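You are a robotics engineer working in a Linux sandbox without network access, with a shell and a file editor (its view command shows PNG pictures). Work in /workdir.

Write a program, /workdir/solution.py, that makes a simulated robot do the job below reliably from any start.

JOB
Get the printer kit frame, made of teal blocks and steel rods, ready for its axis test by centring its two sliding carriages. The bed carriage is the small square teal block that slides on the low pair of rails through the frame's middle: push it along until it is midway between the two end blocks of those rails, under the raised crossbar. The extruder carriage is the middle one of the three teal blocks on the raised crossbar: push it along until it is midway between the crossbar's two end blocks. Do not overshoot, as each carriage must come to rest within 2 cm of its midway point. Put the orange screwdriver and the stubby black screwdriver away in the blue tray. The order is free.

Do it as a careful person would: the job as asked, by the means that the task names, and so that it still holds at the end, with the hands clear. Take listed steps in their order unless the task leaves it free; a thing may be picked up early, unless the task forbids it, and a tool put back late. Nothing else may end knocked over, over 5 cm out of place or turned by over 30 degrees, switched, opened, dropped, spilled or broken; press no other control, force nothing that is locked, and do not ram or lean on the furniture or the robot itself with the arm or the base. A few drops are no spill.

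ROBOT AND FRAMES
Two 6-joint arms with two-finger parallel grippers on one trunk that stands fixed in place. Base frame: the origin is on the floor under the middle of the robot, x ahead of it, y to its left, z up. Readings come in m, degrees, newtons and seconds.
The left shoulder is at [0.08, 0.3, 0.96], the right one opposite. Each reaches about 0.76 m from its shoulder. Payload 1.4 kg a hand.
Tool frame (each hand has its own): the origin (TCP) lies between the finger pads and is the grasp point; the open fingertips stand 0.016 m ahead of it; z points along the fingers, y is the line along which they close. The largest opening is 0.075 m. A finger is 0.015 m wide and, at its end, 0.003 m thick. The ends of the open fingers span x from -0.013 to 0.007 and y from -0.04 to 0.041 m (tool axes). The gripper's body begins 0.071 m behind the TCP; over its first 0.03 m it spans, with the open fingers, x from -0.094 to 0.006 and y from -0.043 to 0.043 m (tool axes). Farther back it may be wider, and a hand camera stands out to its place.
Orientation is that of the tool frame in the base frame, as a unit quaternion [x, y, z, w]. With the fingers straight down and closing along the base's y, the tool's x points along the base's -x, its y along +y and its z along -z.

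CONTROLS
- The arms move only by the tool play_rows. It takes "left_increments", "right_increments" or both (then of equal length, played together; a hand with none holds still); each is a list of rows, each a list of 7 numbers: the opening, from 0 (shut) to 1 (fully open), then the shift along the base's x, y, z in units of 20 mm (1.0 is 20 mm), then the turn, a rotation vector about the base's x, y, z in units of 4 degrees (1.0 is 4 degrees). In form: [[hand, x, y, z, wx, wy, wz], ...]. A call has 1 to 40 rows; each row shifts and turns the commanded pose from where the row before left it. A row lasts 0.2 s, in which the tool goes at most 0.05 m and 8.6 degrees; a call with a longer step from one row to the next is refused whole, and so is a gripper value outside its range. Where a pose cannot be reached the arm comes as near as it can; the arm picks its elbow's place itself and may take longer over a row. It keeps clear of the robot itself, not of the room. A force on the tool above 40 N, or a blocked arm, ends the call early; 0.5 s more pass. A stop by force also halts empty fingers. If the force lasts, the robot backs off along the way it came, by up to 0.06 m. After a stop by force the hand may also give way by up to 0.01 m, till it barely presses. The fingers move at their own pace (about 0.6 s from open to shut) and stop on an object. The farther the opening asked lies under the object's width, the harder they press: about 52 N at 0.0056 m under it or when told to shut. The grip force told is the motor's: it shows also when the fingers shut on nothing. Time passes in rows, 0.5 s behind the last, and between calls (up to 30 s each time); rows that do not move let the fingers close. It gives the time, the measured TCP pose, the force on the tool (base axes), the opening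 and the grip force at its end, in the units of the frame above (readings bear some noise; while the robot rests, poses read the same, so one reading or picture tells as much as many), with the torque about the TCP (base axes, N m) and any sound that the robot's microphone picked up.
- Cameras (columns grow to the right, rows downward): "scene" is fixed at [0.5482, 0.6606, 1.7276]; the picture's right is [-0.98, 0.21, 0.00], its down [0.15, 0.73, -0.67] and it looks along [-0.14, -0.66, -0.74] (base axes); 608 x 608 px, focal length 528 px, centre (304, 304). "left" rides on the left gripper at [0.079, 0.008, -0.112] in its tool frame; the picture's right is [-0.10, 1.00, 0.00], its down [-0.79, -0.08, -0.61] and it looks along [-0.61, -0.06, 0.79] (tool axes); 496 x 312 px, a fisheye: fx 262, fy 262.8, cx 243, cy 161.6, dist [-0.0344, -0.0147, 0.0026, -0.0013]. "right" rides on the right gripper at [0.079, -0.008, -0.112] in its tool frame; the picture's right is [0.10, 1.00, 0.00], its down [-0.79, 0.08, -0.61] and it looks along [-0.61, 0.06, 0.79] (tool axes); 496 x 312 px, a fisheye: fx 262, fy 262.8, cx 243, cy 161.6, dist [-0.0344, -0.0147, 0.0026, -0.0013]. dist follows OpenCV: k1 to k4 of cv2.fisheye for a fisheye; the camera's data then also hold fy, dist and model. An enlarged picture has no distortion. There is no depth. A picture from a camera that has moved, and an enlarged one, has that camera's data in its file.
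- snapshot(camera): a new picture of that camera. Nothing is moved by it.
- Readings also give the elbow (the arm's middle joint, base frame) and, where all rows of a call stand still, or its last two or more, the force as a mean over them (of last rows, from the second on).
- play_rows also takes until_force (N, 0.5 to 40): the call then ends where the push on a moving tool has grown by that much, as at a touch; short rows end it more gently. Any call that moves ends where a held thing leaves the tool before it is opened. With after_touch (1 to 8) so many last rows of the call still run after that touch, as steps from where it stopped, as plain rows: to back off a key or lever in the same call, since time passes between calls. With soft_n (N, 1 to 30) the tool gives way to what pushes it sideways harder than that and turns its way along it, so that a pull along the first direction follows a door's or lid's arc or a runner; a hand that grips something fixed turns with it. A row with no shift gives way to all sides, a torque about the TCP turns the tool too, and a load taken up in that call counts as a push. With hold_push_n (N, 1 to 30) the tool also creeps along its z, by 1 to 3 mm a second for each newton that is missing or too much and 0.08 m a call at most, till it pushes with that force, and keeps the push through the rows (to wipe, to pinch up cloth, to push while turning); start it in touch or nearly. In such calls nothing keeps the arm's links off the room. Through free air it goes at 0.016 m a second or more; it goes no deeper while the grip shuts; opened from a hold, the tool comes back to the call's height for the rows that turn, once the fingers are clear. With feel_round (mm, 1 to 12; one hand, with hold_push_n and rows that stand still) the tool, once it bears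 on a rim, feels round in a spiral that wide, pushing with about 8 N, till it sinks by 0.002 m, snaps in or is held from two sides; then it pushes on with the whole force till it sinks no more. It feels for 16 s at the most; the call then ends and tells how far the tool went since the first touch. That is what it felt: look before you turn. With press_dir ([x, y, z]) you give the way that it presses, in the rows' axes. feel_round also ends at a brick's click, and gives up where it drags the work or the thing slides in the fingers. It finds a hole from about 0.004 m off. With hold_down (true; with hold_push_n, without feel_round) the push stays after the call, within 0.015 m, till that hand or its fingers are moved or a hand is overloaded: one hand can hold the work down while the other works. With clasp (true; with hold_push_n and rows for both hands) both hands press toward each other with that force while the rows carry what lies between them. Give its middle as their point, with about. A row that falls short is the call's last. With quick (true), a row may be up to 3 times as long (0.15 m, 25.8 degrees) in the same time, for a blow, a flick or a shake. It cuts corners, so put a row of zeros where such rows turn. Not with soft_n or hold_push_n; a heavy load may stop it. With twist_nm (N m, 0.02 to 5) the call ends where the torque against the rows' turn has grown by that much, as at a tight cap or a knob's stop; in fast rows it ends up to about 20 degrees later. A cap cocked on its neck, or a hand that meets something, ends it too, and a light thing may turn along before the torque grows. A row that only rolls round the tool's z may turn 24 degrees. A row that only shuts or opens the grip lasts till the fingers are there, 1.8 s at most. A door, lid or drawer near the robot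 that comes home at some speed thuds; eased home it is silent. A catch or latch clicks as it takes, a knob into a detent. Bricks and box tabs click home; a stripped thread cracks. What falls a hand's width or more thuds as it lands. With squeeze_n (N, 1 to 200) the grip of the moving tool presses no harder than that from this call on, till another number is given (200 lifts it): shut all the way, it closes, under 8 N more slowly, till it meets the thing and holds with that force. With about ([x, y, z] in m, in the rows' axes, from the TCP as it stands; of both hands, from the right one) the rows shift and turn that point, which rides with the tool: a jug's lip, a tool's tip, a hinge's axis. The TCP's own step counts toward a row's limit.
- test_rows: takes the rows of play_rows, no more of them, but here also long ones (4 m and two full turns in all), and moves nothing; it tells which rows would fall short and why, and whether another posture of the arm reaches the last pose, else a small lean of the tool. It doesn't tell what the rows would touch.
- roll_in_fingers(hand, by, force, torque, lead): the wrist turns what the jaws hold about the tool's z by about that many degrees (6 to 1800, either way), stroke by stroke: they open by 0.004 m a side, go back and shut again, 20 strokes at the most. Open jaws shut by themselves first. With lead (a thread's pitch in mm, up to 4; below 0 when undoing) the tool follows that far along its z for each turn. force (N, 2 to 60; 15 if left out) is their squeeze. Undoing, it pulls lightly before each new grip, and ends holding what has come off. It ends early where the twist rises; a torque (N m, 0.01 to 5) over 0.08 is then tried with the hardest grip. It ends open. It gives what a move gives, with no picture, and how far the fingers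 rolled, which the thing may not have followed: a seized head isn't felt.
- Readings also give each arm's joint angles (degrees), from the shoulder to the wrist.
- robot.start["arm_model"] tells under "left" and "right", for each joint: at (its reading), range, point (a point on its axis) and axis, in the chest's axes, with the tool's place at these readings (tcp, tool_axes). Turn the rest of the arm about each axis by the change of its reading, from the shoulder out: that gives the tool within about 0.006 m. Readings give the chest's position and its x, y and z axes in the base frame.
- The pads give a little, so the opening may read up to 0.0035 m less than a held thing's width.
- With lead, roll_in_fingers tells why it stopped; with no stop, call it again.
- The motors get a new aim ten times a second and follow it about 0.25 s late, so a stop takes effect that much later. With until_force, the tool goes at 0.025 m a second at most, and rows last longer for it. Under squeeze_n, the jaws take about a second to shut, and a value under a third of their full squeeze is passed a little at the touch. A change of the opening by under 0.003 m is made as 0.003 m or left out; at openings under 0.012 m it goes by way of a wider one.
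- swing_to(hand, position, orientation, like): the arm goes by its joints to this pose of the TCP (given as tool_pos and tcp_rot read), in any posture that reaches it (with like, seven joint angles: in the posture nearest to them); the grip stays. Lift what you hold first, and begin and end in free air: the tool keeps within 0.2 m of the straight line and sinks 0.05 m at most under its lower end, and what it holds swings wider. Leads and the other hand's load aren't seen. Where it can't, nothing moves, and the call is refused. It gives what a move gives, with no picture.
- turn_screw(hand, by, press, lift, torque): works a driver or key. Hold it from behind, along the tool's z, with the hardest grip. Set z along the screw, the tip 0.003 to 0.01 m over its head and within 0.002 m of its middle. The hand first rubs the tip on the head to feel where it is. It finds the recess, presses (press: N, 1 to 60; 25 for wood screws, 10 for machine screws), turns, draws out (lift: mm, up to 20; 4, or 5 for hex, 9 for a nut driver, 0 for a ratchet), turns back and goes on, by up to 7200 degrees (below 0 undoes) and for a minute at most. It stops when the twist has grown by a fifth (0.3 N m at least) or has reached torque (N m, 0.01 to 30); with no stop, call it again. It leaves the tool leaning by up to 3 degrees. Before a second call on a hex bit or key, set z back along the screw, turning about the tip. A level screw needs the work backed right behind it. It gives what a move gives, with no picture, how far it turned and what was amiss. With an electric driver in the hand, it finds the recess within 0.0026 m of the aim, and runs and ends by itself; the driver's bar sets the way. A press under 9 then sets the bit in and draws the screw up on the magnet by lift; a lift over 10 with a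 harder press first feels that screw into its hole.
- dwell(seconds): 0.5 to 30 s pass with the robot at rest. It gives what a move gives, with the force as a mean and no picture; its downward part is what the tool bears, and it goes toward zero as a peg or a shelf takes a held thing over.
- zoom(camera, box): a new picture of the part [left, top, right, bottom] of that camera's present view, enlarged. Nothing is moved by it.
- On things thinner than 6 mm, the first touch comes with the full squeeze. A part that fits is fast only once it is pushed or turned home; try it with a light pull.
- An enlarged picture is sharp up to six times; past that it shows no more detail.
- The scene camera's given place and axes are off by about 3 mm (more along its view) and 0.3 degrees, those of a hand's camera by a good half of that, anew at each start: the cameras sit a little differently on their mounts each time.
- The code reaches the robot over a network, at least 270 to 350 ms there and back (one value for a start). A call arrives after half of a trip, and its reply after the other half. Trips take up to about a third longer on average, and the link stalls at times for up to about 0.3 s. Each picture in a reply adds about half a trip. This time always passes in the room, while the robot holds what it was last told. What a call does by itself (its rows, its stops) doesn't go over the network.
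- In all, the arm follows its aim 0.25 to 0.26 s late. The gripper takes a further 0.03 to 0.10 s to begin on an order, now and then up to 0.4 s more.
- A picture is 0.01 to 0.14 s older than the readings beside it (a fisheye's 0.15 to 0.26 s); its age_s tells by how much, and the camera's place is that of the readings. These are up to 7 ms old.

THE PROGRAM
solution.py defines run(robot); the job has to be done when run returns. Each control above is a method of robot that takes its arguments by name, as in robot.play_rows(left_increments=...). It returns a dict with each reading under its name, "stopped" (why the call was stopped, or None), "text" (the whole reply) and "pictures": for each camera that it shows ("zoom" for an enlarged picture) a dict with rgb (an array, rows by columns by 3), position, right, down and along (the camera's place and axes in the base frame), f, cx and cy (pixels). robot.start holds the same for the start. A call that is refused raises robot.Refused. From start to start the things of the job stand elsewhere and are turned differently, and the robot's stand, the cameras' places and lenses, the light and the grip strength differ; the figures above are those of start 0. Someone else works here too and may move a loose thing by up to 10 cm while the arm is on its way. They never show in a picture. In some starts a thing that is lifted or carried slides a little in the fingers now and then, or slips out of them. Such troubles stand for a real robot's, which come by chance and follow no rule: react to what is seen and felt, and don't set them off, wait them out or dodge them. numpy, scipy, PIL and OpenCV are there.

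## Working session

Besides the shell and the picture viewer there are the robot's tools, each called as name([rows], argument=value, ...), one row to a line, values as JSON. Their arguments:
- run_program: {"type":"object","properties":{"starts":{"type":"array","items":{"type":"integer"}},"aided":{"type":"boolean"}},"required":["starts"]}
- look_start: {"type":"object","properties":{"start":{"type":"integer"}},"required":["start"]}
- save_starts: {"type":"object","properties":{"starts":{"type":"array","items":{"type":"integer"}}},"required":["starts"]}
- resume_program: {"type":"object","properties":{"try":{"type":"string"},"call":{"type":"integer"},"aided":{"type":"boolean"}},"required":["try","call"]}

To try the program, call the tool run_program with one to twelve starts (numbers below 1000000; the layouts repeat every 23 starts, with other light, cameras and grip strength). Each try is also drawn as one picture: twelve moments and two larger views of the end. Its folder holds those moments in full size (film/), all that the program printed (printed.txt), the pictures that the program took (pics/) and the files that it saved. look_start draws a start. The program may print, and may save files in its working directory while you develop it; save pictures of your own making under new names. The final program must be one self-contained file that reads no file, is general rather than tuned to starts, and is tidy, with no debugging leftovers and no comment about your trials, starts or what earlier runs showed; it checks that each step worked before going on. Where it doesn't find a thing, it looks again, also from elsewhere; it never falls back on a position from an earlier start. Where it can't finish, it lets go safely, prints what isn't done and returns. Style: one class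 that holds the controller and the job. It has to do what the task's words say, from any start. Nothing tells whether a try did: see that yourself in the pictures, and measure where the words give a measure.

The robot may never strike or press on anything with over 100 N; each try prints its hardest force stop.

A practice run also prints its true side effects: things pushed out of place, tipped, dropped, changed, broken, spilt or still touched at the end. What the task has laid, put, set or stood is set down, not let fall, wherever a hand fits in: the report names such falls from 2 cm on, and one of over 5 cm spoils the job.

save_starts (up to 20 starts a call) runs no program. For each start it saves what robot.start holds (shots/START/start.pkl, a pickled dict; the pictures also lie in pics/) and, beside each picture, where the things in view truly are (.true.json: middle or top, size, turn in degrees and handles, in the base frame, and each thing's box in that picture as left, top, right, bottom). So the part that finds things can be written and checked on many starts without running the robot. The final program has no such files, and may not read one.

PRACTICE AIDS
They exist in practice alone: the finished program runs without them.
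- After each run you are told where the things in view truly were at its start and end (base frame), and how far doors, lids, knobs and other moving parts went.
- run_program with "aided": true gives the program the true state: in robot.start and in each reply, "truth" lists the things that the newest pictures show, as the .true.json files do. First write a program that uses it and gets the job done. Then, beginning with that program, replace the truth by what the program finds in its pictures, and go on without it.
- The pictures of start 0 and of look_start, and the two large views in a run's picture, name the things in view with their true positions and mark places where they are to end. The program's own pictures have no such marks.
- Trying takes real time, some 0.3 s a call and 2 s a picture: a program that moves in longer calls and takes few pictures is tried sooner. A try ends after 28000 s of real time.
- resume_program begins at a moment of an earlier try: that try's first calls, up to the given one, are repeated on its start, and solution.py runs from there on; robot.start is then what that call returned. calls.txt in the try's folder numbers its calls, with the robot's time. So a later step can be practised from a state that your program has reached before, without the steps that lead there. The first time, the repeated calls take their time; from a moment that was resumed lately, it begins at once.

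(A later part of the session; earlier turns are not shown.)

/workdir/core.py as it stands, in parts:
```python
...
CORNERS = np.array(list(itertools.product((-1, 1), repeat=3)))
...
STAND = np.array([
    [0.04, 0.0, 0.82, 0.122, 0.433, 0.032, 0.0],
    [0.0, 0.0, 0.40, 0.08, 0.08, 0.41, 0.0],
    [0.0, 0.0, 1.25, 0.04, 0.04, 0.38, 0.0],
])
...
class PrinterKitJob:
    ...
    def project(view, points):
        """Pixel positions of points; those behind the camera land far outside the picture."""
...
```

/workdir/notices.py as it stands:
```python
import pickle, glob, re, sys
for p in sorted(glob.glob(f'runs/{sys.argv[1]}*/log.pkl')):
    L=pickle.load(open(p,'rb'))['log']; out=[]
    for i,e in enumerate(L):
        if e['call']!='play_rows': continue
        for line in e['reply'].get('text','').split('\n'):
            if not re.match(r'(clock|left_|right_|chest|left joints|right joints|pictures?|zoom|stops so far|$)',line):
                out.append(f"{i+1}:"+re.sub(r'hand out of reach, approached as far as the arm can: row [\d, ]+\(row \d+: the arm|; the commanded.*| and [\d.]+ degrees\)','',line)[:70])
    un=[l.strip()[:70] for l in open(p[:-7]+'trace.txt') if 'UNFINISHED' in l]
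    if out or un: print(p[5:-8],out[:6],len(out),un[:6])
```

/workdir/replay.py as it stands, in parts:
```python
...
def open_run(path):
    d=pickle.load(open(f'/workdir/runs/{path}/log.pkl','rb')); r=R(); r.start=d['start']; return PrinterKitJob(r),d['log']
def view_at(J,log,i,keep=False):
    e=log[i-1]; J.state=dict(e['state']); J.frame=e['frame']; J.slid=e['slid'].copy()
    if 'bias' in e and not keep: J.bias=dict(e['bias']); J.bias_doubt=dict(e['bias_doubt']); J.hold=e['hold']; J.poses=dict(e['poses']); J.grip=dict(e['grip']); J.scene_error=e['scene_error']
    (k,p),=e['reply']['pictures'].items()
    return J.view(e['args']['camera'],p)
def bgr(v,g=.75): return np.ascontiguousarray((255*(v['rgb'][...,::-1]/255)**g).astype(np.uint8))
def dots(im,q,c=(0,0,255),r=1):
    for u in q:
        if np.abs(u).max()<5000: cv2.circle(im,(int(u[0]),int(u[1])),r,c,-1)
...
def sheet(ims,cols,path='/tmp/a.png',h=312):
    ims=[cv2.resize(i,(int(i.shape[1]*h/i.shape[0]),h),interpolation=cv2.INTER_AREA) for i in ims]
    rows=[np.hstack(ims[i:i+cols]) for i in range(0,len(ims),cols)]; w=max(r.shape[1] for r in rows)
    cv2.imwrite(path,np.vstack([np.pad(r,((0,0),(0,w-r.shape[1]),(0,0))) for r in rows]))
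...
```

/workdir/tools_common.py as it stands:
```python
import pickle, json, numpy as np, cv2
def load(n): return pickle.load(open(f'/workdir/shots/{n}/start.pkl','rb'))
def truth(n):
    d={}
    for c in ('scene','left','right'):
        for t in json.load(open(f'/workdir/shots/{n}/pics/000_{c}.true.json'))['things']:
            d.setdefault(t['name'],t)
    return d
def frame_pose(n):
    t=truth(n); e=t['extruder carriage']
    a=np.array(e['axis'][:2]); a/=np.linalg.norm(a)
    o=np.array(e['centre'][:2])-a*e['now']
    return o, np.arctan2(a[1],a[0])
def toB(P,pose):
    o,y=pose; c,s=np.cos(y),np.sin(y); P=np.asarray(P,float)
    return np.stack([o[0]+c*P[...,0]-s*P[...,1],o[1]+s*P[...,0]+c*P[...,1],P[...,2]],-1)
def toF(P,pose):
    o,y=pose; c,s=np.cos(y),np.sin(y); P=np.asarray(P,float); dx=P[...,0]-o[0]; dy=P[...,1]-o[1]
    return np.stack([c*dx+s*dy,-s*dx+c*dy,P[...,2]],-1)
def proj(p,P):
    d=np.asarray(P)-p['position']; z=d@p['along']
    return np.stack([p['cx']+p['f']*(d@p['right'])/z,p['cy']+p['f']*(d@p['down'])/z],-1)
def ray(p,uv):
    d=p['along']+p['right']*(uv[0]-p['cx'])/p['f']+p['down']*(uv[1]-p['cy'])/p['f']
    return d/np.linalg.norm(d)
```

```bash
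cd /workdir && cat src/70_tools.py; cat replay.py; cat /tmp/sub.py
```

```text
    # ---------------------------------------------------------------- planning grasps and berths

    @staticmethod
    def radius(tool):
        return tool["profile"][:, 1].max()

    @staticmethod
    def tool_balls(tool):
        """Balls that cover a screwdriver, along its own x from its grip point."""
        along = np.linspace(0.006, tool["profile"][-1, 0] - 0.002, 9)
        return np.c_[along - tool["hold"], np.zeros((9, 2)), np.interp(along, *tool["profile"].T) + 0.001]

    def tray_walls(self):
        walls = [(sign * (TRAY[0] - TRAY_WALL / 2), 0, TRAY[2], TRAY_WALL / 2, *TRAY[1:]) for sign in (-1, 1)]
        walls += [(0, sign * (TRAY[1] - TRAY_WALL / 2), TRAY[2], TRAY[0], TRAY_WALL / 2, TRAY[2]) for sign in (-1, 1)]
        return self.standing(walls, self.hints[TRAY_NAME])

    def standing(self, parts, pose):
        """Boxes for the parts (middle and half size) of a thing that stands on the table."""
        parts = np.array(parts)
        return np.c_[self.placed(parts[:, :3], pose) + TABLE * UP, parts[:, 3:], np.full(len(parts), pose[2])]

    def other_tools(self, name):
        """Boxes for the known screwdrivers but the named one; they are slim, since a light brush does no harm."""
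        boxes = [np.zeros((0, 7))]
        for other in SCREWDRIVERS.keys() & self.poses.keys() - {name}:
            tool, radius = SCREWDRIVERS[other], self.radius(SCREWDRIVERS[other])
            parts = [(half - tool["hold"], 0, radius, half - 0.003, width, width)
                     for half, width in ((tool["handle"] / 2, radius - 0.003), (tool["profile"][-1, 0] / 2, 0.0))]
            boxes.append(self.standing(parts, self.poses[other]))
        return np.vstack(boxes)

    def grasps(self, tool, along, girth):
        """Ways to grip a screwdriver that far along, where it has that radius, with the fingertips on the table.

        They are the TCPs, the tool axes and the ways by which the hand comes and goes, all in the screwdriver's
        own axes, and each one's worth: deep and upright grips, from which the camera sees the handle well, are best.
        """
        rows = np.array(list(itertools.product(range(-48, 49, 6), range(-54, 55, 9), (0, 180), (0, 1))))
        axes = Rotation.from_euler("XYZ", rows[:, :3] + [0, 180, 0], degrees=True).as_matrix()
        pitch, roll, upright = np.abs(axes[:, 2].T)
        depth = (self.radius(tool) - 0.008 * pitch - (girth + SNUG + 0.003) * roll) / upright
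        tcps = [along, 0, 0] + 0.003 * axes[:, :, 0] - (0.016 - depth)[:, None] * axes[:, :, 2]
        aways = np.where(rows[:, 3:] > 0, UP, -axes[:, :, 2])
        bite = depth + 0.006 * pitch
        eyes = tcps + HOVER / 2 * aways + axes @ HAND_EYE
        slant = np.linalg.norm(eyes[:, :2], axis=1) / np.maximum(eyes[:, 2], 0.01)
        unseen = (([-tool["hold"], 0, 0] - eyes) * axes[:, :, 0]).sum(1) + 0.015
        worth = (4 * np.minimum(bite, 0.008) + 0.03 * upright - 0.3 * abs(along)
                 - 0.012 * np.maximum(slant - 0.8, 0) - 0.4 * np.maximum(unseen, 0))
        fingers, balls = self.hand_balls(girth / STROKE)[:FINGER_BALLS], self.tool_balls(tool)
        plane = ((balls[:, :3] - tcps[:, None]) @ axes)[:, :, None, ::2] - fingers[:, :3:2]
        between = (np.linalg.norm(plane, axis=3) < 0.7 * fingers[:, 3] + balls[:, None, 3] - 0.003).any(2)
        keep = (bite > 0.002) & (slant < 2.2) & ~(between & (balls[:, 3] > girth + 0.004)).any(1)
        return tcps[keep], axes[keep], aways[keep], worth[keep]

    def hand_pose(self, tool, own_tcp, own_axes, pose, floor=TABLE):
        """The TCP and tool axes for holds on a screwdriver that lies at pose (either may be many)."""
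        pose = np.transpose(pose)
        middle = np.stack(np.broadcast_arrays(pose[0], pose[1], floor + self.radius(tool)), -1)
        return middle + self.spin(own_tcp, pose[2]), self.turn(UP, pose[2]) @ own_axes

    def obstacles(self, name):
        """All known boxes that the named screwdriver and a hand at it have to keep clear of."""
        return np.vstack([self.frame_boxes(), self.tray_walls(), self.other_tools(name)])

    def rate_descents(self, name, side, tcps, axes, aways, grip):
        """For tool poses reached along given ways: the joints at the top, the room on the way and the arm's ease."""
        boxes = self.obstacles(name)
        joints, slack = zip(*[self.reach(side, tcps + lift * aways, axes) for lift in (0.0, HOVER / 2, HOVER)])
        slack = np.min(slack, axis=0)
        room = np.where(slack > 0.05, np.inf, -np.inf)
        for q in joints:
            able = room > -0.003
            if able.any():
                room[able] = np.minimum(room[able], self.clearance(side, q[able], grip, boxes=boxes, down=True))
        return joints[-1], room, 0.03 * np.minimum(slack, 0.4) - 0.002 * np.abs(joints[0][:, 4:]).sum(1)

    def rate_grasps(self, name, side, own_tcps, own_axes, own_aways, grip):
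        """As rate_descents, for grasps of a screwdriver where it lies, with the room that it has when lifted."""
        tool, pose = SCREWDRIVERS[name], self.poses[name]
        aways, balls = self.spin(own_aways, pose[2]), self.tool_balls(tool)
        joints, room, ease = self.rate_descents(name, side, *self.hand_pose(tool, own_tcps, own_axes, pose), aways, grip)
        lying = self.placed(balls[:, :3], pose) + (TABLE + self.radius(tool)) * UP
        for lift in (0.02, 0.04, HOVER):
            gaps = self.box_distance(lying + lift * aways[:, None], self.frame_boxes()) - balls[:, 3]
            room = np.minimum(room, gaps.min(1) + 0.004)
        return joints, room, ease

    def best_grasps(self, name, side):
        """A hand's best grasps of a screwdriver, no two with the same tool axes."""
        tool, plans = SCREWDRIVERS[name], []
        for along, play in itertools.product(tool["grips"], (0.006, 0.01)):
            girth = np.interp(tool["hold"] + along + [-0.006, 0, 0.006], *tool["profile"].T).max()
            grip = (girth + play) / STROKE
            tcps, axes, aways, worth = self.grasps(tool, along, girth)
            joints, room, ease = self.rate_grasps(name, side, tcps, axes, aways, grip)
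            merit = worth + ease + 1.5 * play + 2 * np.minimum(room, 0.01) + 0.5 * np.minimum(room, 0.03)
            plans += [dict(name=name, side=side, own_tcp=tcps[i], own_axes=axes[i], own_away=aways[i], girth=girth,
                           grip=grip, joints=joints[i], merit=merit[i]) for i in np.flatnonzero(room > 0.001)]
        plans.sort(key=lambda plan: plan["merit"])
        distinct = {plan["own_axes"].tobytes(): plan for plan in plans}
        return sorted(distinct.values(), key=lambda plan: -plan["merit"])[:30]

    def plan_grasp(self, name):
        """The best grasp of a screwdriver that leads to the tray, or else to a stopover on the way there."""
        plans = sorted((plan for side in SIDES for plan in self.best_grasps(name, side)), key=lambda plan: -plan["merit"])
        berths, direct = self.tray_berths(name), []
        for plan in plans:
            if direct and plan["merit"] < direct[0][1]["merit"] - 0.012:
                break
            berth = self.plan_berth(plan, berths, 0.004, LEANS[:1])
            if berth:
                direct.append((plan["merit"] + berth["merit"], plan))
        best = max(direct, key=lambda option: option[0])[1] if direct else None
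        better = [plan for plan in plans if not best or plan["merit"] > best["merit"] + 0.035]
        berths = better and self.stopovers(name)
        for plan in better:
            berth = self.plan_berth(plan, berths, 0.004, LEANS[:1])
            if berth:
                return dict(plan, stopover=berth)
        if not best:
            raise Unfinished("neither hand can take it from where it lies")
        return dict(best, stopover=None)

    def tray_berths(self, name):
        """Poses in the tray where a screwdriver keeps clear of the walls and the other one, their worth and floor."""
        balls, tray = self.tool_balls(SCREWDRIVERS[name]), self.poses[TRAY_NAME]
        steps = np.arange(-0.04, 0.041, 0.005)
        poses = np.array(list(itertools.product(steps, steps, np.radians(np.arange(0, 360, 6)))))
        poses = np.c_[self.placed(poses, tray)[:, :2], poses[:, 2] + tray[2]]
        points = self.spin(balls[:, :3], poses[:, 2:]) + poses[:, None] * [1, 1, 0] + (TABLE + TRAY[2]) * UP
        inside = (self.box_distance(points, self.tray_box(tray)) < 0).all(1)
        boxes = np.vstack([self.tray_walls(), self.other_tools(name)])
        room = (self.box_distance(points[inside], boxes) - balls[:, 3]).min(1)
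        best = np.argsort(-room)[:min(600, (room > 0.002).sum())]
        return poses[inside][best], 2 * np.minimum(room[best], 0.014), TABLE + TRAY_FLOOR

    def stopovers(self, name):
        """Poses on bare table between a screwdriver and the tray, their worth and floor."""
        balls, cell = self.tool_balls(SCREWDRIVERS[name]), 0.003
        start, tray = (np.r_[self.poses[thing][:2], TABLE] for thing in (name, TRAY_NAME))
        self.park(*SIDES)
        view, length = self.zoom([start, tray], 0.1), np.linalg.norm(tray - start)
        shade = cv2.GaussianBlur(view["dark"], (0, 0), 1.5)
        (shade,), corner = self.plan_view(view, [shade], TABLE, (start + tray) / 2, length / 2 + 0.16, cell)
        bare = cell * ndimage.distance_transform_edt(np.hypot(*np.gradient(shade, cell)) < FAINT)
        poses = np.array(list(itertools.product(np.arange(0.04, max(length, 0.05), 0.02), (-0.03, 0.0, 0.03),
                                                np.radians(np.arange(0, 360, 20)))))
        heading = np.arctan2(*(tray - start)[1::-1])
        worth = 0.05 * poses[:, 0]
        poses[:, :2] = self.placed(poses, [*start[:2], heading])[:, :2]
        cells = ((self.spin(balls[:, :3], poses[:, 2:]) + poses[:, None])[..., :2] - corner) / cell
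        room = (bare[tuple(np.moveaxis(cells.round().astype(int), -1, 0))] - balls[:, 3]).min(1)
        return poses[room > 0.012], (worth + 2 * np.minimum(room, 0.03))[room > 0.012], TABLE

    def plan_berth(self, grasp, berths, margin, leans):
        """The best berth at which a hand with that grasp keeps the margin; None if there is none.

        The hand may take any of the leans, with what it holds; the lowest part of the two then meets the floor.
        """
        tool, (poses, worth, floor), plans = SCREWDRIVERS[grasp["name"]], berths, []
        grip = (grasp["girth"] + RELEASE) / STROKE
        tips = self.hand_balls(grasp["girth"] / STROKE)[:FINGERTIP_BALLS]
        balls = np.vstack([self.tool_balls(tool), np.c_[grasp["own_tcp"] + tips[:, :3] @ grasp["own_axes"].T, tips[:, 3]]])
        for lean in leans[:len(poses)]:
            rotation = Rotation.from_rotvec(lean).as_matrix()
            rise = (balls[:, 2] - balls[:, 3]).min() - (balls[:, :3] @ rotation[2] - balls[:, 3]).min()
            tcps, axes = self.hand_pose(tool, rotation @ grasp["own_tcp"], rotation @ grasp["own_axes"], poses, floor + rise)
            joints, room, ease = self.rate_descents(grasp["name"], grasp["side"], tcps, axes, UP, grip)
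            ease = ease - 0.02 * np.abs(lean).sum() - 0.003 * np.abs(joints - grasp["joints"])[:, 3:].sum(1)
            merit = np.where(room > margin, worth + np.minimum(room, 0.016) + ease, -np.inf)
            best = merit.argmax()
            if room[best] > margin:
                plans.append(dict(pose=poses[best], tcp=tcps[best], axes=axes[best], away=UP, joints=joints[best],
                                  merit=merit[best]))
        return max(plans, key=lambda plan: plan["merit"], default=None)

    # ---------------------------------------------------------------- picking and placing

    def holds(self):
        """Whether the shut fingers stand as far apart as what they were to grip keeps them."""
        opening = self.state[self.hold["side"] + "_opening"]
        return 0.7 * self.hold["girth"] < opening < 2 * self.radius(SCREWDRIVERS[self.hold["name"]]) + 0.005

    def gripped_girth(self, grasp):
        """The radius of what is between the fingers, which may have met a thicker part than they aimed at."""
        return max(grasp["girth"], self.state[grasp["side"] + "_opening"] / 2 + 0.001)

    def touch_down(self, side, rows):
        """Let a hand sink for so many rows, until it bears lightly on what is below."""
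        self.play(side, [[self.grip[side], 0, 0, 0, 0, 0, 0]] * rows, hold_push_n=TOUCH, press_dir=[0, 0, -1])

    def pick(self, grasp):
        """Grip a screwdriver with the fingertips on the table and lift it, with a look before each step down."""
        name, side = grasp["name"], grasp["side"]
        tool, own = SCREWDRIVERS[name], [grasp[key][None] for key in ("own_tcp", "own_axes", "own_away")]
        self.park(self.other(side))
        self.set_grip(side, grasp["grip"])
        self.travel(side, grasp["joints"])
        for lift in (HOVER, 0.028, 0.005):
            before = self.poses[name]
            if not self.sight(side, name) or np.cos(self.poses[name][2] - before[2]) < 0.93:
                raise Unfinished("it kept being found elsewhere")
            joints, room, _ = self.rate_grasps(name, side, *own, grasp["grip"])
            if room[0] < -0.002:
                raise Unfinished("it lies too near other things")
            tcp, axes = self.hand_pose(tool, grasp["own_tcp"], grasp["own_axes"], self.poses[name])
            away = self.spin(grasp["own_away"], self.poses[name][2])
            if lift < 0.01 and name not in self.certain:
                raise Unfinished("what was found may be something else")
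            self.settle(side, tcp + lift * (away if lift > 0.01 else UP), axes, 2)
        self.touch_down(side, 10)
        self.set_grip(side, (grasp["girth"] + SNUG) / STROKE)
        self.touch_down(side, 5)
        self.set_grip(side, 0.0)
        balls = self.tool_balls(tool)
        balls[:, :3] = (balls[:, :3] - grasp["own_tcp"]) @ grasp["own_axes"]
        origin = dict(pose=self.poses.pop(name), tcp=tcp, axes=axes, away=away, joints=joints[0])
        self.hold = dict(grasp, balls=balls, origin=origin, girth=self.gripped_girth(grasp))
        self.check_hold()
        self.settle(side, tcp + CARRY * away, axes, 2)
        self.check_hold()

    def check_hold(self):
        if not self.holds():
            raise Unfinished("it would not stay in the fingers")

    @staticmethod
    def cheapest_chain(costs, end):
        """Indices of the cheapest chain of neighbouring cells, one in each layer, that begins and ends in cell end."""
        cells = np.moveaxis(np.indices(costs.shape[1:]), 0, -1)
        totals, chain = [np.where((cells == end).all(-1), 0.0, np.inf)], [end]
        for layer in costs[1:]:
            totals.append(layer + ndimage.minimum_filter(totals[-1], 3))
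        for total in totals[-2::-1]:
            near = (np.abs(cells - chain[-1]) <= 1).all(-1)
            chain.append(cells[near][total[near].argmin()])
        return np.ravel_multi_index((np.arange(len(costs)), *np.transpose(chain[::-1])), costs.shape)

    def carry(self, berth):
        """Bring what is held over a berth, keeping it low and on the frame's side of the straight way.

        So it lands on the table if it slips.  To pass the frame, the hand may rise and lean away from it.
        Where no such way is free, the arm takes any clear one.
        """
        side, boxes = self.hold["side"], np.vstack([self.obstacles(self.hold["name"]), LITTER])
        start, tcp, goal = self.joints(side), self.pose(side)[0], berth["tcp"] + CARRY * berth["away"]
        inward = self.unit(np.cross(UP, goal - tcp))
        inward *= np.sign(inward[:2] @ (self.frame - tcp)[:2])
        count = int(max(np.linalg.norm(goal - tcp) / LANE, np.abs(berth["joints"] - start).max() / 0.08)) + 2
        progress = np.pad(np.linspace(0, 1, count), 4, mode="edge")
        aside, lift, lean = np.mgrid[-1:4, 0:8, 0:5].reshape(3, -1) * [[LANE], [LANE], [0.11]]
        tcps = tcp + progress[:, None, None] * (goal - tcp) + np.outer(aside, inward) + np.outer(lift, UP)
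        risk = (CARRY + np.abs(tcps[..., 2] - goal[2])) * (np.exp(-aside / 0.025) + aside / 0.06) + 0.02 * lean
        ways = []
        for turned in (progress, progress ** 3):
            axes = self.skeleton(side, start + np.outer(turned, berth["joints"] - start), self.bias[side])["axes"]
            joints, slack = self.reach(side, tcps, self.turn(np.cross(inward, UP), lean) @ axes[:, None])
            room = np.where(slack > 0, self.clearance(side, joints, boxes=boxes, down=True), -0.05)
            costs = risk.ravel() + np.exp(-room / 0.005)
            chain = self.cheapest_chain(costs.reshape(-1, 5, 8, 5), (1, 0, 0))
            own_room = self.clearance(side, joints[chain], boxes=boxes, skip=len(self.hold["balls"]), down=True)
            if room[chain].min() > -0.003 and own_room.min() > min(own_room[[0, -1]].min() - 0.005, 0.008):
                ways.append((costs[chain].sum(), joints[chain]))
        if ways:
            self.sweep(side, min(ways, key=lambda way: way[0])[1])
        else:
            self.travel(side, berth["joints"])

    def lay_in_tray(self):
        """Bring what is held over a berth in the tray and lay it there, with a look at the tray before each step."""
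        side, name, steps = self.hold["side"], self.hold["name"], 0
        for _ in range(ATTEMPTS):
            berth = self.plan_berth(dict(self.hold, joints=self.joints(side)), self.tray_berths(name), -0.002, LEANS)
            if berth is None:
                raise Unfinished("the hand that holds it finds no room in the tray")
            tcp, axes = self.pose(side)
            above = berth["tcp"] + CARRY * UP
            if np.linalg.norm(above - tcp) > 0.04 or np.trace(berth["axes"].T @ axes) < 2.9:
                self.carry(berth)
            else:
                self.settle(side, above, berth["axes"], 2)
            tray = self.poses[TRAY_NAME]
            steps = steps + 1 if self.sight(side, TRAY_NAME) else 0
            if steps > 1:
                moved = (self.poses[TRAY_NAME] - tray) * [1, 1, 0]
                if self.lay(dict(berth, pose=berth["pose"] + moved, tcp=berth["tcp"] + moved)):
                    return
                steps, self.guard = 0, self.guard + 0.008
        raise Unfinished("it could not be brought down into the tray")

    def lay(self, berth):
        """Lower what is held on to a berth below it and let go, or lift it again if it does not get down there."""
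        side, name = self.hold["side"], self.hold["name"]
        for lift in (0.032, 0.005):
            self.check_hold()
            self.settle(side, berth["tcp"] + lift * berth["away"], berth["axes"], 2)
        self.touch_down(side, 8)
        if self.pose(side)[0][2] > berth["tcp"][2] + 0.014:
            self.settle(side, berth["tcp"] + CARRY * berth["away"], berth["axes"], 2)
            return False
        self.release(berth["away"])
        self.poses[name] = self.hints[name] = berth["pose"]
        return True

    def release(self, away):
        """Open the fingers a little and, if they are low, lift them off."""
        side, name = self.hold["side"], self.hold["name"]
        tcp, axes = self.pose(side)
        self.set_grip(side, min((self.gripped_girth(self.hold) + RELEASE) / STROKE, 1.0))
        self.hold, self.hints[name] = None, tcp
        self.settle(side, tcp + np.clip(TABLE + 0.085 - tcp[2], 0, HOVER) * away, axes, 2)

    def let_go(self):
        """Put back what is held, or failing that set it down where it is."""
        if not self.hold:
            return
        side, origin = self.hold["side"], self.hold["origin"]
        with contextlib.suppress(Unfinished):
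            self.check_hold()
            self.carry(origin)
            self.lay(origin)
        if self.hold:
            if self.holds():
                self.glide(side, np.r_[self.pose(side)[0][:2], origin["tcp"][2]], until_force=15)
            self.release(origin["away"])

    def move(self, name):
        """Take a screwdriver to the tray or to a stopover, and look at it there."""
        self.pick(self.plan_grasp(name))
        side, stopover = self.hold["side"], self.hold["stopover"]
        if stopover:
            self.carry(stopover)
            self.sight_frame(side)
            if not self.lay(stopover):
                raise Unfinished("it could not be set down on the way")
        else:
            self.lay_in_tray()
        self.sight(side, *([name] if stopover else [TRAY_NAME, name]))

    def put_away(self, name):
        """Move a screwdriver until a look shows it lying in the tray."""
        trouble, self.decoys = "it does not lie in the tray", []
        for attempt in range(ATTEMPTS + 1):
            for thing in (TRAY_NAME, name):
                if thing not in self.poses or not attempt:
                    self.search(thing)
            if self.in_tray(name):
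                return
            if attempt == ATTEMPTS:
                raise Unfinished(trouble)
            try:
                self.move(name)
            except Unfinished as reason:
                trouble = str(reason)
                self.let_go()
                if name not in self.certain:
                    self.poses.pop(name, None)
                    self.decoys.append(self.hints.pop(name))
import sys,time
from tools_common import *
from core import *
np.set_printoptions(suppress=True,precision=3,linewidth=170)
class R: pass
def open_run(path):
    d=pickle.load(open(f'/workdir/runs/{path}/log.pkl','rb')); r=R(); r.start=d['start']; return PrinterKitJob(r),d['log']
def view_at(J,log,i,keep=False):
    e=log[i-1]; J.state=dict(e['state']); J.frame=e['frame']; J.slid=e['slid'].copy()
    if 'bias' in e and not keep: J.bias=dict(e['bias']); J.bias_doubt=dict(e['bias_doubt']); J.hold=e['hold']; J.poses=dict(e['poses']); J.grip=dict(e['grip']); J.scene_error=e['scene_error']
    (k,p),=e['reply']['pictures'].items()
    return J.view(e['args']['camera'],p)
def bgr(v,g=.75): return np.ascontiguousarray((255*(v['rgb'][...,::-1]/255)**g).astype(np.uint8))
def dots(im,q,c=(0,0,255),r=1):
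    for u in q:
        if np.abs(u).max()<5000: cv2.circle(im,(int(u[0]),int(u[1])),r,c,-1)
def overlay(J,v,slid=None):
    im=bgr(v); b=J.frame_boxes(slid=slid); o,p,n=J.box_outline(b[:14],v['eye']); P=J.on_boxes(b,o,p); k=J.in_sight(v,J.on_boxes(b,o,p+.003*n),b)
    dots(im,J.project(v,P[k])); return im
def sheet(ims,cols,path='/tmp/a.png',h=312):
    ims=[cv2.resize(i,(int(i.shape[1]*h/i.shape[0]),h),interpolation=cv2.INTER_AREA) for i in ims]
    rows=[np.hstack(ims[i:i+cols]) for i in range(0,len(ims),cols)]; w=max(r.shape[1] for r in rows)
    cv2.imwrite(path,np.vstack([np.pad(r,((0,0),(0,w-r.shape[1]),(0,0))) for r in rows]))
def restore(J,log,i):
    e=log[i-1]; J.state=dict(e['state']); J.state.update({k:v for k,v in e['reply'].items() if k!='pictures'}); J.frame=e['frame']; J.slid=e['slid'].copy()
    J.bias=dict(e['bias']); J.bias_doubt=dict(e['bias_doubt']); J.hold=e['hold']; J.poses=dict(e['poses']); J.grip=dict(e['grip']); J.scene_error=e['scene_error']; J.hints=dict(e['hints']); J.certain=set(e['certain']); J.decoys=list(e['decoys'])
def played(J,log,i):
    """joints of the rows of call i"""
    restore(J,log,i-1); e=log[i-1]; s='left' if 'left_increments' in e['args'] else 'right'; rows=np.array(e['args'][s+'_increments']); p,A=J.read_pose(s); P=[];AA=[]
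    for r in rows: p=p+r[1:4]*.02; A=Rotation.from_rotvec(r[4:]*4,degrees=True).as_matrix()@A; P.append(p); AA.append(A)
    b=J.bias[s]; J.bias[s]=np.zeros(9); q=J.reach(s,np.array(P),np.array(AA))[0]; J.bias[s]=b; return s,q
def sub(p,*pairs):
    s=open('/workdir/'+p).read()
    for a,b in pairs:
        assert s.count(a)==1,(p,a,s.count(a))
        s=s.replace(a,b)
    open('/workdir/'+p,'w').write(s)
def between(p,a,b,new):
    s=open('/workdir/'+p).read(); i=s.index(a); j=s.index(b,i+1) if b else len(s)
    open('/workdir/'+p,'w').write(s[:i]+new+s[j:])
```

```bash
cd /workdir && ls runs | tail -12; sed -n 1,400p runs/020_start141/trace.txt | grep -n "" | sed -n '1,5p' ; grep -n "41[0-6]" runs/020_start141/calls.txt | head; grep -n -B12 -A6 "stop" runs/020_start141/trace.txt | cut -c1-220 | head -70
```

```text
019_start136
019_start137
020_start116
020_start140
020_start141
020_start144
020_start145
020_start146
020_start147
020_start149
020_start152
020_start163
1:  2 travel l [62, 558, 952] t 8
2:  3 travel r [62, -560, 953] t 13
3:  4 gauge s 0 True [74, 90] -> [75, 90] 220/249 d0.0[0, -1, 0] sd[2, 2, 2] slid[75, 90]+-[1.0, 2.0]
4:  4 PUSH 0 left
5:  5 grip l 0.0 0 39.7
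243:243 412.2 s play_rows
244:244 412.5 s snapshot
245:245 416.0 s play_rows
246:246 416.3 s snapshot
410:410 686.8 s play_rows
411:411 687.1 s snapshot
412:412 689.0 s play_rows
413:413 691.9 s play_rows
414:414 693.0 s play_rows
415:415 694.8 s play_rows
56- 55 tool s orange [390, -160] 0.14 [480, -140, 332] 0.04
57- 56 tool s orange [350, 280] 0.14 None 0.0
58- 57 tool s orange [590, -120] 0.14 [606, -80, 144] 0.4
59- 58 tool s orange [390, -380] 0.14 None 0.0
60- 59 tool s orange [590, 60] 0.14 [605, -80, 142] 0.39
61- 60 travel r [521, -288, 877] t 120
62- 61 sight r 45/61 d2.0[-3, 1, 5] sd[3, 3, 4] slid[-1, 0]+-[4.0, 4.0] sh[-3, 1, 5] tw[-0.8, -0.0, -1.8]
63- 61 tool r orange [590, -320] 0.14 [723, -193, 47] 0.09
64- 62 travel r [56, -556, 950] t 129
65- 64 travel l [430, -109, 844] t 140
66- 65 sight l 44/54 d0.1[-1, -1, -1] sd[1, 1, 2] slid[-1, 0]+-[4.0, 4.0] sh[-8, -6, 0] tw[-2.1, -0.1, -0.1]
67- 65 tool l orange [470, -140] 0.14 [414, -94, 316] 0.82
68: 65 GRASP orange screwdriver left [ 0.31  0.   -0.95] -1.0 [4, 0, 9] 8 0.37 [0. 0. 1.] stopover None cpu 1.0
69- 66 grip l 0.37 27 0.1
70- 67 travel l [414, -100, 817] t 149
71- 68 sight l 64/113 d1.2[-3, -3, 0] sd[2, 1, 2] slid[-2, 0]+-[2.6, 4.0] sh[-9, -9, -2] tw[0.6, -3.0, 1.0]
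72- 68 tool l orange [414, -94] 0.02 [411, -96, 312] 0.58
73- 68 tool l orange [414, -94] 0.14 [411, -96, 313] 0.58
74- 69   glide l [3, 5, 0] off [0, 0, -1] z 816 F [-4, 4, 0] 
--
144-116 UNFINISHED it could not be brought down into the tray
145-116 CARRY [415, -99, 757]
146-117   sweep l 38 zmax 864 open 15 t 224
147-117   carried cpu 2.0
148-117 LAY [412, -96, 314] [415, -99, 757] [ 0.21 -0.22 -0.95] tray [230, 183, 62]
149-118   glide l [0, 2, -15] off [-1, 1, -1] z 788 F [-6, 5, 1] 
150-119   glide l [1, -1, -26] off [2, -2, 5] z 766 F [-2, 1, 1] 
151-120   glide l [-2, 2, -5] off [0, 1, -3] z 758 F [3, -4, 0] 
152-121   touch l [1, -1, -3] z 756 F [2, -2, 5] 2.4 
153-122 grip l 0.33 25 0.0
154-123   glide l [-2, -1, 60] off [-4, 6, -27] z 789 F [5, -5, -2] 
155-124   glide l [4, -6, 27] off [0, -1, 1] z 816 F [-6, 7, -1] 
156:124 GRASP orange screwdriver left [ 0.31  0.   -0.95] -1.0 [-6, 0, 9] 8 0.48 [0. 0. 1.] stopover None cpu 1.0
157-125 grip l 0.48 36 0.1
158-126 travel l [408, -92, 817] t 239
159-127 sight l 64/118 d0.2[-1, -3, 0] sd[3, 1, 2] slid[-3, 0]+-[3.1, 4.0] sh[-8, -6, -3] tw[0.5, -2.7, 1.2]
160-127 tool l orange [412, -96] 0.02 [410, -99, 314] 0.67
161-128   glide l [-2, 0, -1] off [0, 1, 0] z 816 F [5, -5, 1] 
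162-129 sight l 70/117 d0.1[0, 0, 0] sd[2, 1, 2] slid[-2, 0]+-[2.9, 4.0] sh[-8, -6, -3] tw[0.5, -2.7, 1.3]
--
225-171 UNFINISHED it could not be brought down into the tray
226-171 CARRY [407, -96, 757]
227-172   sweep l 37 zmax 864 open 15 t 306
228-172   carried cpu 2.2
229-172 LAY [411, -100, 313] [407, -96, 757] [ 0.21 -0.23 -0.95] tray [230, 183, 62]
230-173   glide l [-3, -2, -13] off [0, 0, 0] z 788 F [6, -6, 0] 
231-174   glide l [0, 0, -27] off [1, -2, 4] z 766 F [1, 0, 2] 
232-175   glide l [-1, 2, -4] off [-1, -1, 0] z 761 F [0, 0, 1] 
233-176   touch l [-1, 2, -7] z 755 F [-6, 6, 4] 2.4 
234-177 grip l 0.33 25 0.1
235-178   glide l [-2, -2, 59] off [-2, 3, -28] z 787 F [1, -1, -3] 
236-179   glide l [2, -3, 28] off [-1, 0, -1] z 814 F [-4, 5, -2] 
237:179 GRASP orange screwdriver left [ 0.31  0.   -0.95] -1.0 [-6, 0, 9] 8 0.48 [0. 0. 1.] stopover None cpu 1.0
238-180 grip l 0.48 36 0.0
239-181 travel l [405, -98, 818] t 321
240-182 sight l 64/116 d0.1[-1, -1, 1] sd[2, 1, 2] slid[-2, 0]+-[2.9, 4.0] sh[-7, -6, -3] tw[0.5, -2.6, 1.3]
241-182 tool l orange [411, -100] 0.02 [406, -100, 310] 0.68
242-183   glide l [-2, 3, -2] off [1, 0, 1] z 818 F [6, -7, 1] 
243-184 sight l 64/112 d0.1[0, 0, 0] sd[2, 1, 1] slid[-2, 0]+-[2.9, 4.0] sh[-8, -6, -3] tw[0.3, -2.6, 1.4]
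--
311-230 CARRY [404, -95, 757]
312-231   sweep l 37 zmax 864 open 15 t 392
313-231   carried cpu 2.0
314-231 LAY [408, -99, 312] [404, -95, 757] [ 0.21 -0.23 -0.95] tray [230, 183, 61]
315-232   glide l [0, 3, -20] off [0, 2, -3] z 785 F [-8, 8, 1] 
316-233   glide l [0, -2, 3] off [0, 1, -3] z 786 F [-4, 4, 0] 
317-234   glide l [0, -1, -24] off [2, -2, 5] z 767 F [4, -5, 1] 
318-235   glide l [-2, 2, -5] off [-2, 2, -4] z 758 F [-6, 7, -1] 
319-236   touch l [1, -1, -2] z 755 F [-3, 3, 4] 2.4 
320-237 grip l 0.33 25 0.1
```

```bash
cd /workdir && grep -nE "^(40[0-9]|41[0-9]|42[0-2]) " runs/020_start141/trace.txt | cut -c1-200; cat dev_log.py | head -60; python3 notices.py 020 | cut -c1-260 | head -30
```

```text
556:400 tool s dark [590, 60] 0.14 [564, 145, 199] 0.46
557:401 travel r [544, -256, 908] t 672
558:402 sight r 73/96 d0.5[-5, -2, 1] sd[1, 1, 2] slid[-1, 0]+-[3.4, 4.0] sh[-8, -2, 6] tw[-0.9, -0.3, -2.3]
559:402 tool r dark [570, -280] 0.14 [529, -207, 315] 0.8
560:402 GRASP stubby black screwdriver right [ 0.45  0.36 -0.81] -0.9 [40, -2, 5] 2 0.33 [0. 0. 1.] stopover None cpu 1.0
561:403 grip r 0.33 24 0.1
562:404 travel r [560, -236, 819] t 679
563:405 sight r 45/55 d0.3[-1, 0, -2] sd[2, 1, 1] slid[1, 0]+-[3.4, 4.0] sh[-8, -2, 4] tw[-1.1, -0.3, -1.9]
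564:405 tool r dark [529, -207] 0.02 [533, -208, 314] 0.66
565:405 tool r dark [529, -207] 0.14 [533, -208, 314] 0.66
566:406   glide r [-1, -2, 1] off [-2, 0, -4] z 814 F [0, -1, 0] 
567:407   glide r [2, 0, 4] off [-1, 0, -3] z 815 F [3, 0, -1] 
568:408 sight r 48/56 d0.4[0, 0, -1] sd[2, 1, 1] slid[0, 0]+-[3.3, 4.0] sh[-8, -2, 3] tw[-1.4, -0.2, -1.7]
569:408 tool r dark [533, -208] 0.02 [532, -208, 314] 0.7
570:409   glide r [1, 0, -28] off [4, 2, 10] z 797 F [0, 0, 3] 
571:410   glide r [-4, -2, -10] off [-1, 0, -1] z 785 F [-3, -1, 2] 
572:411 sight r 44/56 d0.1[0, 1, 0] sd[2, 1, 1] slid[-1, 0]+-[4.0, 4.0] sh[-8, 0, 3] tw[-1.4, -0.1, -1.8]
573:411 tool r dark [532, -208] 0.02 [531, -207, 313] 0.79
574:412   glide r [0, -1, -22] off [0, 0, 1] z 764 F [-2, 0, 2] 
575:413   touch r [-1, 0, -2] z 762 F [-4, -1, 7] 2.9 
576:414 grip r 0.11 8 0.0
577:415   touch r [2, 0, -1] z 758 F [-3, 1, 6] 1.8 
578:416 grip r 0.0 4 50.9
579:417   glide r [-2, 0, 42] off [-9, -1, -22] z 779 F [-5, 0, -2] 
580:418   glide r [9, 1, 22] off [1, -1, -1] z 799 F [-2, 0, -1] 
581:418 CARRY [253, 208, 774]
582:419   sweep r 55 zmax 868 open 4 t 710
583:419   carried cpu 3.2
584:420 sight r 0/0 d0.0[0, 0, 0] sd[5, 4, 3] slid[-1, 0]+-[4.0, 4.0] sh[-10, 2, 2] tw[-0.4, -1.0, -2.8]
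585:420 tray r [230, 182] [213, 210, 152] 0.68 [0, 0, -2]
586:421   glide r [-19, 24, 3] off [-1, 0, 8] z 824 F [-2, -5, 0] 
587:422   glide r [1, 0, -8] off [1, 4, 10] z 826 F [-3, -5, 1] 


# ---- development only
import pickle, time
np.set_printoptions(suppress=True, precision=4, linewidth=170)
LOG = []
class Logged:
    def __init__(self, robot, job):
        self._r = robot; self.start = robot.start; self.Refused = robot.Refused; self.job = job
    def __getattr__(self, name):
        f = getattr(self._r, name)
        def call(**k):
            r = f(**k)
            j = self.job[0]
            LOG.append(dict(call=name, args=k, reply=r, state=dict(j.state), frame=j.frame, slid=j.slid.copy(),
                            bias=dict(j.bias), bias_doubt=dict(j.bias_doubt), hold=j.hold, poses=dict(j.poses), grip=dict(j.grip), scene_error=j.scene_error, hints=dict(j.hints), certain=set(j.certain), decoys=list(j.decoys)))
            if r.get("stopped"): print("   STOP", len(LOG), r["stopped"])
            return r
        return call
def make(robot, cls):
    box = []; j = cls(Logged(robot, box)); box.append(j); return j
def dump(robot):
    pickle.dump(dict(start=robot.start, log=LOG), open("log.pkl", "wb"))
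020_start141 ['17:left  is stretched; short by 0.004 m', '19:left  is stretched; short by 0.003 m', '414:stopped in row 1 (right hand): the force on the tool passed its limit '] 3 ['116 UNFINISHED it could not be brought down into the tray', '171 UNFINISHED it
020_start144 ['10:stopped in row 4 (left hand): the force on the tool passed its limit a'] 1 ['10 UNFINISHED the left hand was stopped (stopped in row 4 (left hand):', '56 UNFINISHED it kept being found elsewhere', '59 UNFINISHED it kept being found elsewhere'
020_start146 [] 0 ['112 UNFINISHED it could not be brought down into the tray', '170 UNFINISHED it could not be brought down into the tray', '230 UNFINISHED it could not be brought down into the tray', '269 UNFINISHED it kept being found elsewhere', '331 UNFIN
020_start152 [] 0 ['108 UNFINISHED it kept being found elsewhere']
020_start163 [] 0 ['102 UNFINISHED it kept being found elsewhere']
```

```bash
cd /workdir && python3 - <<'E'
from replay import *
J,log=open_run('020_start141')
for i in (412,413,414,415,416):
    e=log[i-1]; print(i,{k:(v if 'incr' not in k else np.round(v,2)[:2].tolist()) for k,v in e['args'].items()}); print('   ',e['reply']['text'][:700].replace('\n',' | '))
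E
grep -n -i "hardest" runs/020_start141/*.txt | head
```

```text
412 {'right_increments': [[0.33, -0.0, -0.02, -0.27, 0.0, 0.01, -0.07], [0.33, -0.01, -0.03, -0.55, 0.0, 0.02, -0.14]]}
    clock: 689.0 | left_tool_pos: [0.0628, 0.5575, 0.9522] | left_tcp_rot: [0.708, -0.706, -0.005, -0.003] | left_ft_force: [-0.1, -2.6, -0.3] | left_torque: [0.0, -0.03, 0.06] | left_opening: 0.025 | left_grip_force: 0.0 | left_joint angles: [-89.4, 6.2, 0.0, 104.3, 68.9, 90.2, 0.7] | left_elbow: [0.0612, 0.3479, 1.2219] | right_tool_pos: [0.5643, -0.2378, 0.7608] | right_tcp_rot: [0.443, 0.846, 0.088, 0.282] | right_ft_force: [-1.6, -0.2, 2.4] | right_torque: [-0.06, 0.1, 0.06] | right_opening: 0.0242 | right_grip_force: 0.1 | right_joint angles: [5.8, 44.9, 0.0, 101.1, 0.7, 99.1, 58.4] | right_elbow: [0.265, -0.2791, 1.147] | right joints allow a turn about the tool's z of: [50.0, -180.0] | chest position: [-0.0001, -0.0001, 0.
413 {'right_increments': [[0.33, 0.0, 0.0, 0.0, 0.0, 0.0, 0.0], [0.33, 0.0, 0.0, 0.0, 0.0, 0.0, 0.0]], 'hold_push_n': 3, 'press_dir': [0, 0, -1]}
    clock: 691.9 | left_tool_pos: [0.0628, 0.5575, 0.9523] | left_tcp_rot: [0.708, -0.706, -0.005, -0.003] | left_ft_force: [0.7, -2.2, -0.9] | left_mean force: [0.47, -2.24, -0.89] | left_torque: [0.04, -0.05, 0.02] | left_opening: 0.025 | left_grip_force: 0.0 | left_joint angles: [-89.4, 6.2, 0.0, 104.3, 68.9, 90.2, 0.7] | left_elbow: [0.0612, 0.3479, 1.2219] | right_tool_pos: [0.5636, -0.2375, 0.759] | right_tcp_rot: [0.443, 0.847, 0.087, 0.282] | right_ft_force: [-3.5, -1.2, 7.1] | right_mean force: [-3.13, -0.56, 6.09] | right_torque: [-0.08, 0.18, 0.06] | right_opening: 0.0242 | right_grip_force: 0.3 | right_joint angles: [5.9, 45.2, 0.0, 101.1, 0.5, 99.1, 58.4] | right_elbow: [0.266, -0.2789, 1.1459] | right joints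 allow a tu
414 {'right_increments': [[0.11, 0.0, 0.0, 0.0, 0.0, 0.0, 0.0], [0.11, 0.0, 0.0, 0.0, 0.0, 0.0, 0.0]]}
    clock: 693.0 | left_tool_pos: [0.0633, 0.5576, 0.9524] | left_tcp_rot: [0.708, -0.706, -0.006, -0.003] | left_ft_force: [-0.3, -0.3, 0.1] | left_mean force: [0.27, -2.59, -0.88] | left_torque: [0.0, -0.01, 0.04] | left_opening: 0.025 | left_grip_force: 0.1 | left_joint angles: [-89.3, 6.1, 0.0, 104.3, 68.9, 90.2, 0.8] | left_elbow: [0.0612, 0.3479, 1.2219] | right_tool_pos: [0.5636, -0.2379, 0.7566] | right_tcp_rot: [0.444, 0.846, 0.087, 0.281] | right_ft_force: [-0.7, -0.2, 0.4] | right_mean force: [-4.77, -0.32, 6.86] | right_torque: [-0.02, 0.01, 0.0] | right_opening: 0.0083 | right_grip_force: 0.0 | right_joint angles: [5.8, 45.5, 0.0, 101.1, 0.3, 99.2, 58.5] | right_elbow: [0.267, -0.279, 1.1452] | right joints allow a turn
415 {'right_increments': [[0.11, 0.0, 0.0, 0.0, 0.0, 0.0, 0.0], [0.11, 0.0, 0.0, 0.0, 0.0, 0.0, 0.0]], 'hold_push_n': 3, 'press_dir': [0, 0, -1]}
    clock: 694.8 | left_tool_pos: [0.0632, 0.5576, 0.9524] | left_tcp_rot: [0.708, -0.706, -0.006, -0.003] | left_ft_force: [0.0, -0.5, 0.1] | left_mean force: [0.18, -0.02, 0.19] | left_torque: [0.02, 0.0, 0.03] | left_opening: 0.025 | left_grip_force: 0.2 | left_joint angles: [-89.3, 6.1, 0.0, 104.3, 68.9, 90.2, 0.8] | left_elbow: [0.0612, 0.3479, 1.2219] | right_tool_pos: [0.5658, -0.238, 0.7557] | right_tcp_rot: [0.444, 0.845, 0.089, 0.284] | right_ft_force: [-2.9, 0.7, 6.1] | right_mean force: [-2.79, -0.35, 4.52] | right_torque: [-0.02, 0.09, -0.01] | right_opening: 0.0083 | right_grip_force: 0.0 | right_joint angles: [5.8, 45.8, 0.0, 101.1, -0.5, 99.2, 58.5] | right_elbow: [0.2682, -0.279, 1.144] | right joints allow a turn a
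416 {'right_increments': [[0.0, 0.0, 0.0, 0.0, 0.0, 0.0, 0.0], [0.0, 0.0, 0.0, 0.0, 0.0, 0.0, 0.0]]}
    clock: 696.4 | left_tool_pos: [0.0632, 0.5576, 0.9524] | left_tcp_rot: [0.708, -0.706, -0.006, -0.003] | left_ft_force: [0.1, 0.4, 0.4] | left_mean force: [0.35, -0.07, -0.12] | left_torque: [0.02, 0.0, 0.0] | left_opening: 0.025 | left_grip_force: 0.0 | left_joint angles: [-89.3, 6.1, 0.0, 104.3, 68.9, 90.2, 0.8] | left_elbow: [0.0612, 0.3479, 1.2219] | right_tool_pos: [0.5667, -0.2377, 0.7552] | right_tcp_rot: [0.444, 0.844, 0.09, 0.286] | right_ft_force: [-1.3, -0.5, 4.2] | right_mean force: [-1.94, 0.11, 4.53] | right_torque: [-0.05, 0.11, -0.01] | right_opening: 0.004 | right_grip_force: 50.9 | right_joint angles: [5.8, 45.9, 0.0, 101.1, -0.9, 99.1, 58.5] | right_elbow: [0.2691, -0.279, 1.1441] | right joints allow a turn a
```

```bash
cd /workdir && python3 - <<'E'
from replay import *
J,log=open_run('020_start141')
e=log[413]; print(e['reply']['stopped']); print(e['reply']['text'][-500:])
ims=[bgr(view_at(J,log,i)) for i in (408,411)]
sheet(ims,2,h=450)
E
```

```text
stopped in row 1 (right hand): the force on the tool passed its limit at 40 N (the readings are from after the stop); the commanded pose is now the measured one
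ening: 0.0083
right_grip_force: 0.0
right_joint angles: [5.8, 45.5, 0.0, 101.1, 0.3, 99.2, 58.5]
right_elbow: [0.267, -0.279, 1.1452]
right joints allow a turn about the tool's z of: [60.0, -180.0]
chest position: [-0.0001, -0.0001, 0.96]
chest axes: [[1.0, 0.0, 0.0], [0.0, 1.0, 0.0], [0.0, 0.0, 1.0]]
stops so far: 1, the hardest at 40 N
stopped in row 1 (right hand): the force on the tool passed its limit at 40 N (the readings are from after the stop); the commanded pose is now the measured one
```

View /tmp/a.png

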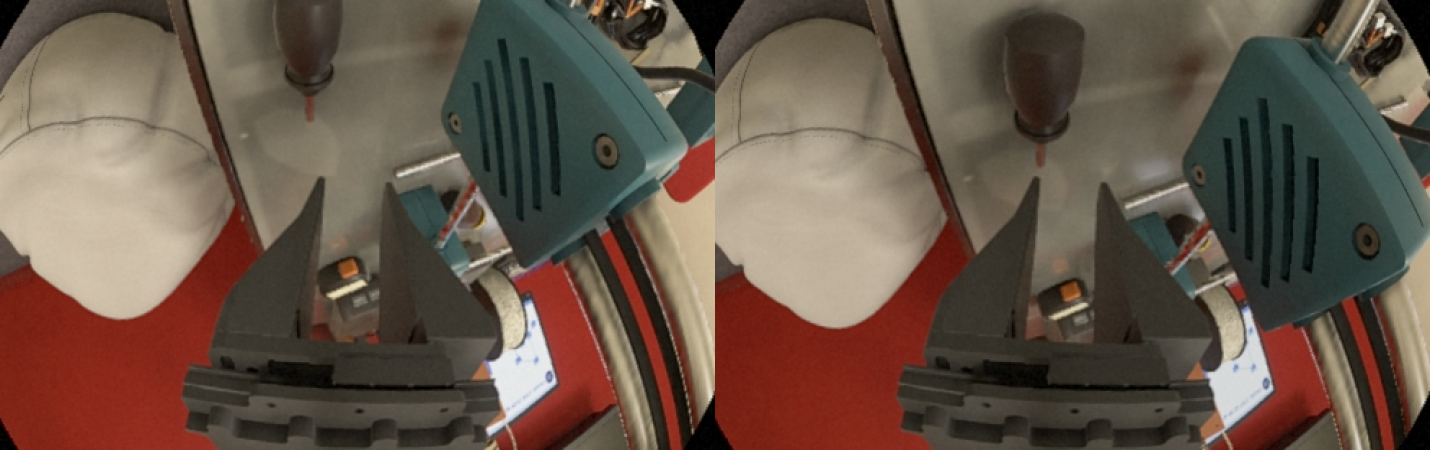

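```bash
cd /workdir && grep -nE "tray [lrs]" runs/020_start141/trace.txt | cut -c1-110 | head -14; grep -nE "tray [lrs]" runs/020_start146/trace.txt | cut -c1-110 | head -12; cat > /tmp/s.py <<'E'
from replay import *
import re
ims=[]
for run in ('020_start141','020_start146'):
    J,log=open_run(run)
    idx=[(int(l.split()[0]),l.split()[2]) for l in open(f'runs/{run}/trace.txt') if re.match(r'\s*\d+ tray [lrs] ',l)]
    hand=[i for i,c in idx if c!='s']; sc=[i for i,c in idx if c=='s']
    for i in [sc[0],hand[0],hand[len(hand)//2],hand[-1]]:
        v=view_at(J,log,i); im=bgr(v)
        b=STAND[:1]
        for a,c in itertools.combinations(CORNERS,2):
            if (a!=c).sum()==1:
                P=b[0,:3]+b[0,3:6]*(a+np.linspace(0,1,200)[:,None]*(c-a)); dots(im,J.project(v,P),(0,255,255),0)
        ims.append(im)
sheet(ims,4,h=300)
E
python3 /tmp/s.py 2>&1 | tail -3 || true; PYTHONPATH=/workdir python3 /tmp/s.py
```

```text
52: 51 tray s [270, 160] [230, 182, 62] 0.95 [0, 0, 0]
95: 83 tray l [230, 182] [232, 182, 149] 0.4 [0, 0, 0]
96: 83 tray l [230, 182] [232, 182, 149] 0.4 [0, 0, 0]
98: 85 tray s [230, 182] [230, 183, 62] 0.91 [0, 0, 0]
102: 88 tray l [230, 183] [224, 188, 149] 0.47 [0, 0, -1]
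103: 88 tray l [230, 183] [224, 188, 149] 0.47 [0, 0, -1]
105: 90 tray s [230, 183] [230, 183, 62] 0.9 [0, 0, 0]
108: 92 tray l [230, 183] [224, 188, 148] 0.44 [0, 0, 0]
109: 92 tray l [230, 183] [224, 188, 148] 0.44 [0, 0, 0]
111: 94 tray s [230, 183] [230, 183, 62] 0.9 [0, 0, 0]
114: 96 tray l [230, 183] [225, 187, 64] 0.41 [0, 0, 1]
115: 96 tray l [230, 183] [226, 187, 64] 0.41 [0, 0, 1]
117: 98 tray s [230, 183] [230, 183, 62] 0.9 [0, 0, 0]
121:101 tray l [230, 183] [225, 188, 148] 0.41 [0, 0, 0]
48: 46 tray s [270, 140] [216, 162, 45] 0.83 [0, 0, 1]
91: 78 tray r [216, 162] [217, 167, 225] 0.37 [0, 0, 0]
92: 78 tray r [216, 162] [259, 199, 160] 0.06 [0, 0, 0]
94: 80 tray s [216, 162] [217, 164, 45] 0.7 [0, 0, 0]
98: 83 tray r [217, 164] [217, 167, 225] 0.37 [1, 0, 1]
99: 83 tray r [217, 164] [264, 183, 176] 0.16 [0, 0, 0]
101: 85 tray s [217, 164] [217, 163, 45] 0.72 [0, 0, 0]
105: 88 tray r [217, 163] [217, 166, 225] 0.34 [0, 0, 1]
106: 88 tray r [217, 163] [264, 180, 86] 0.15 [0, 0, 0]
108: 90 tray s [217, 163] [217, 164, 46] 0.73 [0, 0, 0]
111: 92 tray r [217, 164] [218, 166, 225] 0.3 [0, 0, 1]
112: 92 tray r [217, 164] [262, 178, 84] 0.15 [0, 0, 0]Traceback (most recent call last):
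  File "/tmp/s.py", line 1, in <module>
    from replay import *
  File "/workdir/replay.py", line 2, in <module>
    from tools_common import *
  File "/workdir/tools_common.py", line 1, in <module>
    import pickle, json, numpy as np, cv2
ModuleNotFoundError: No module named 'cv2'
```

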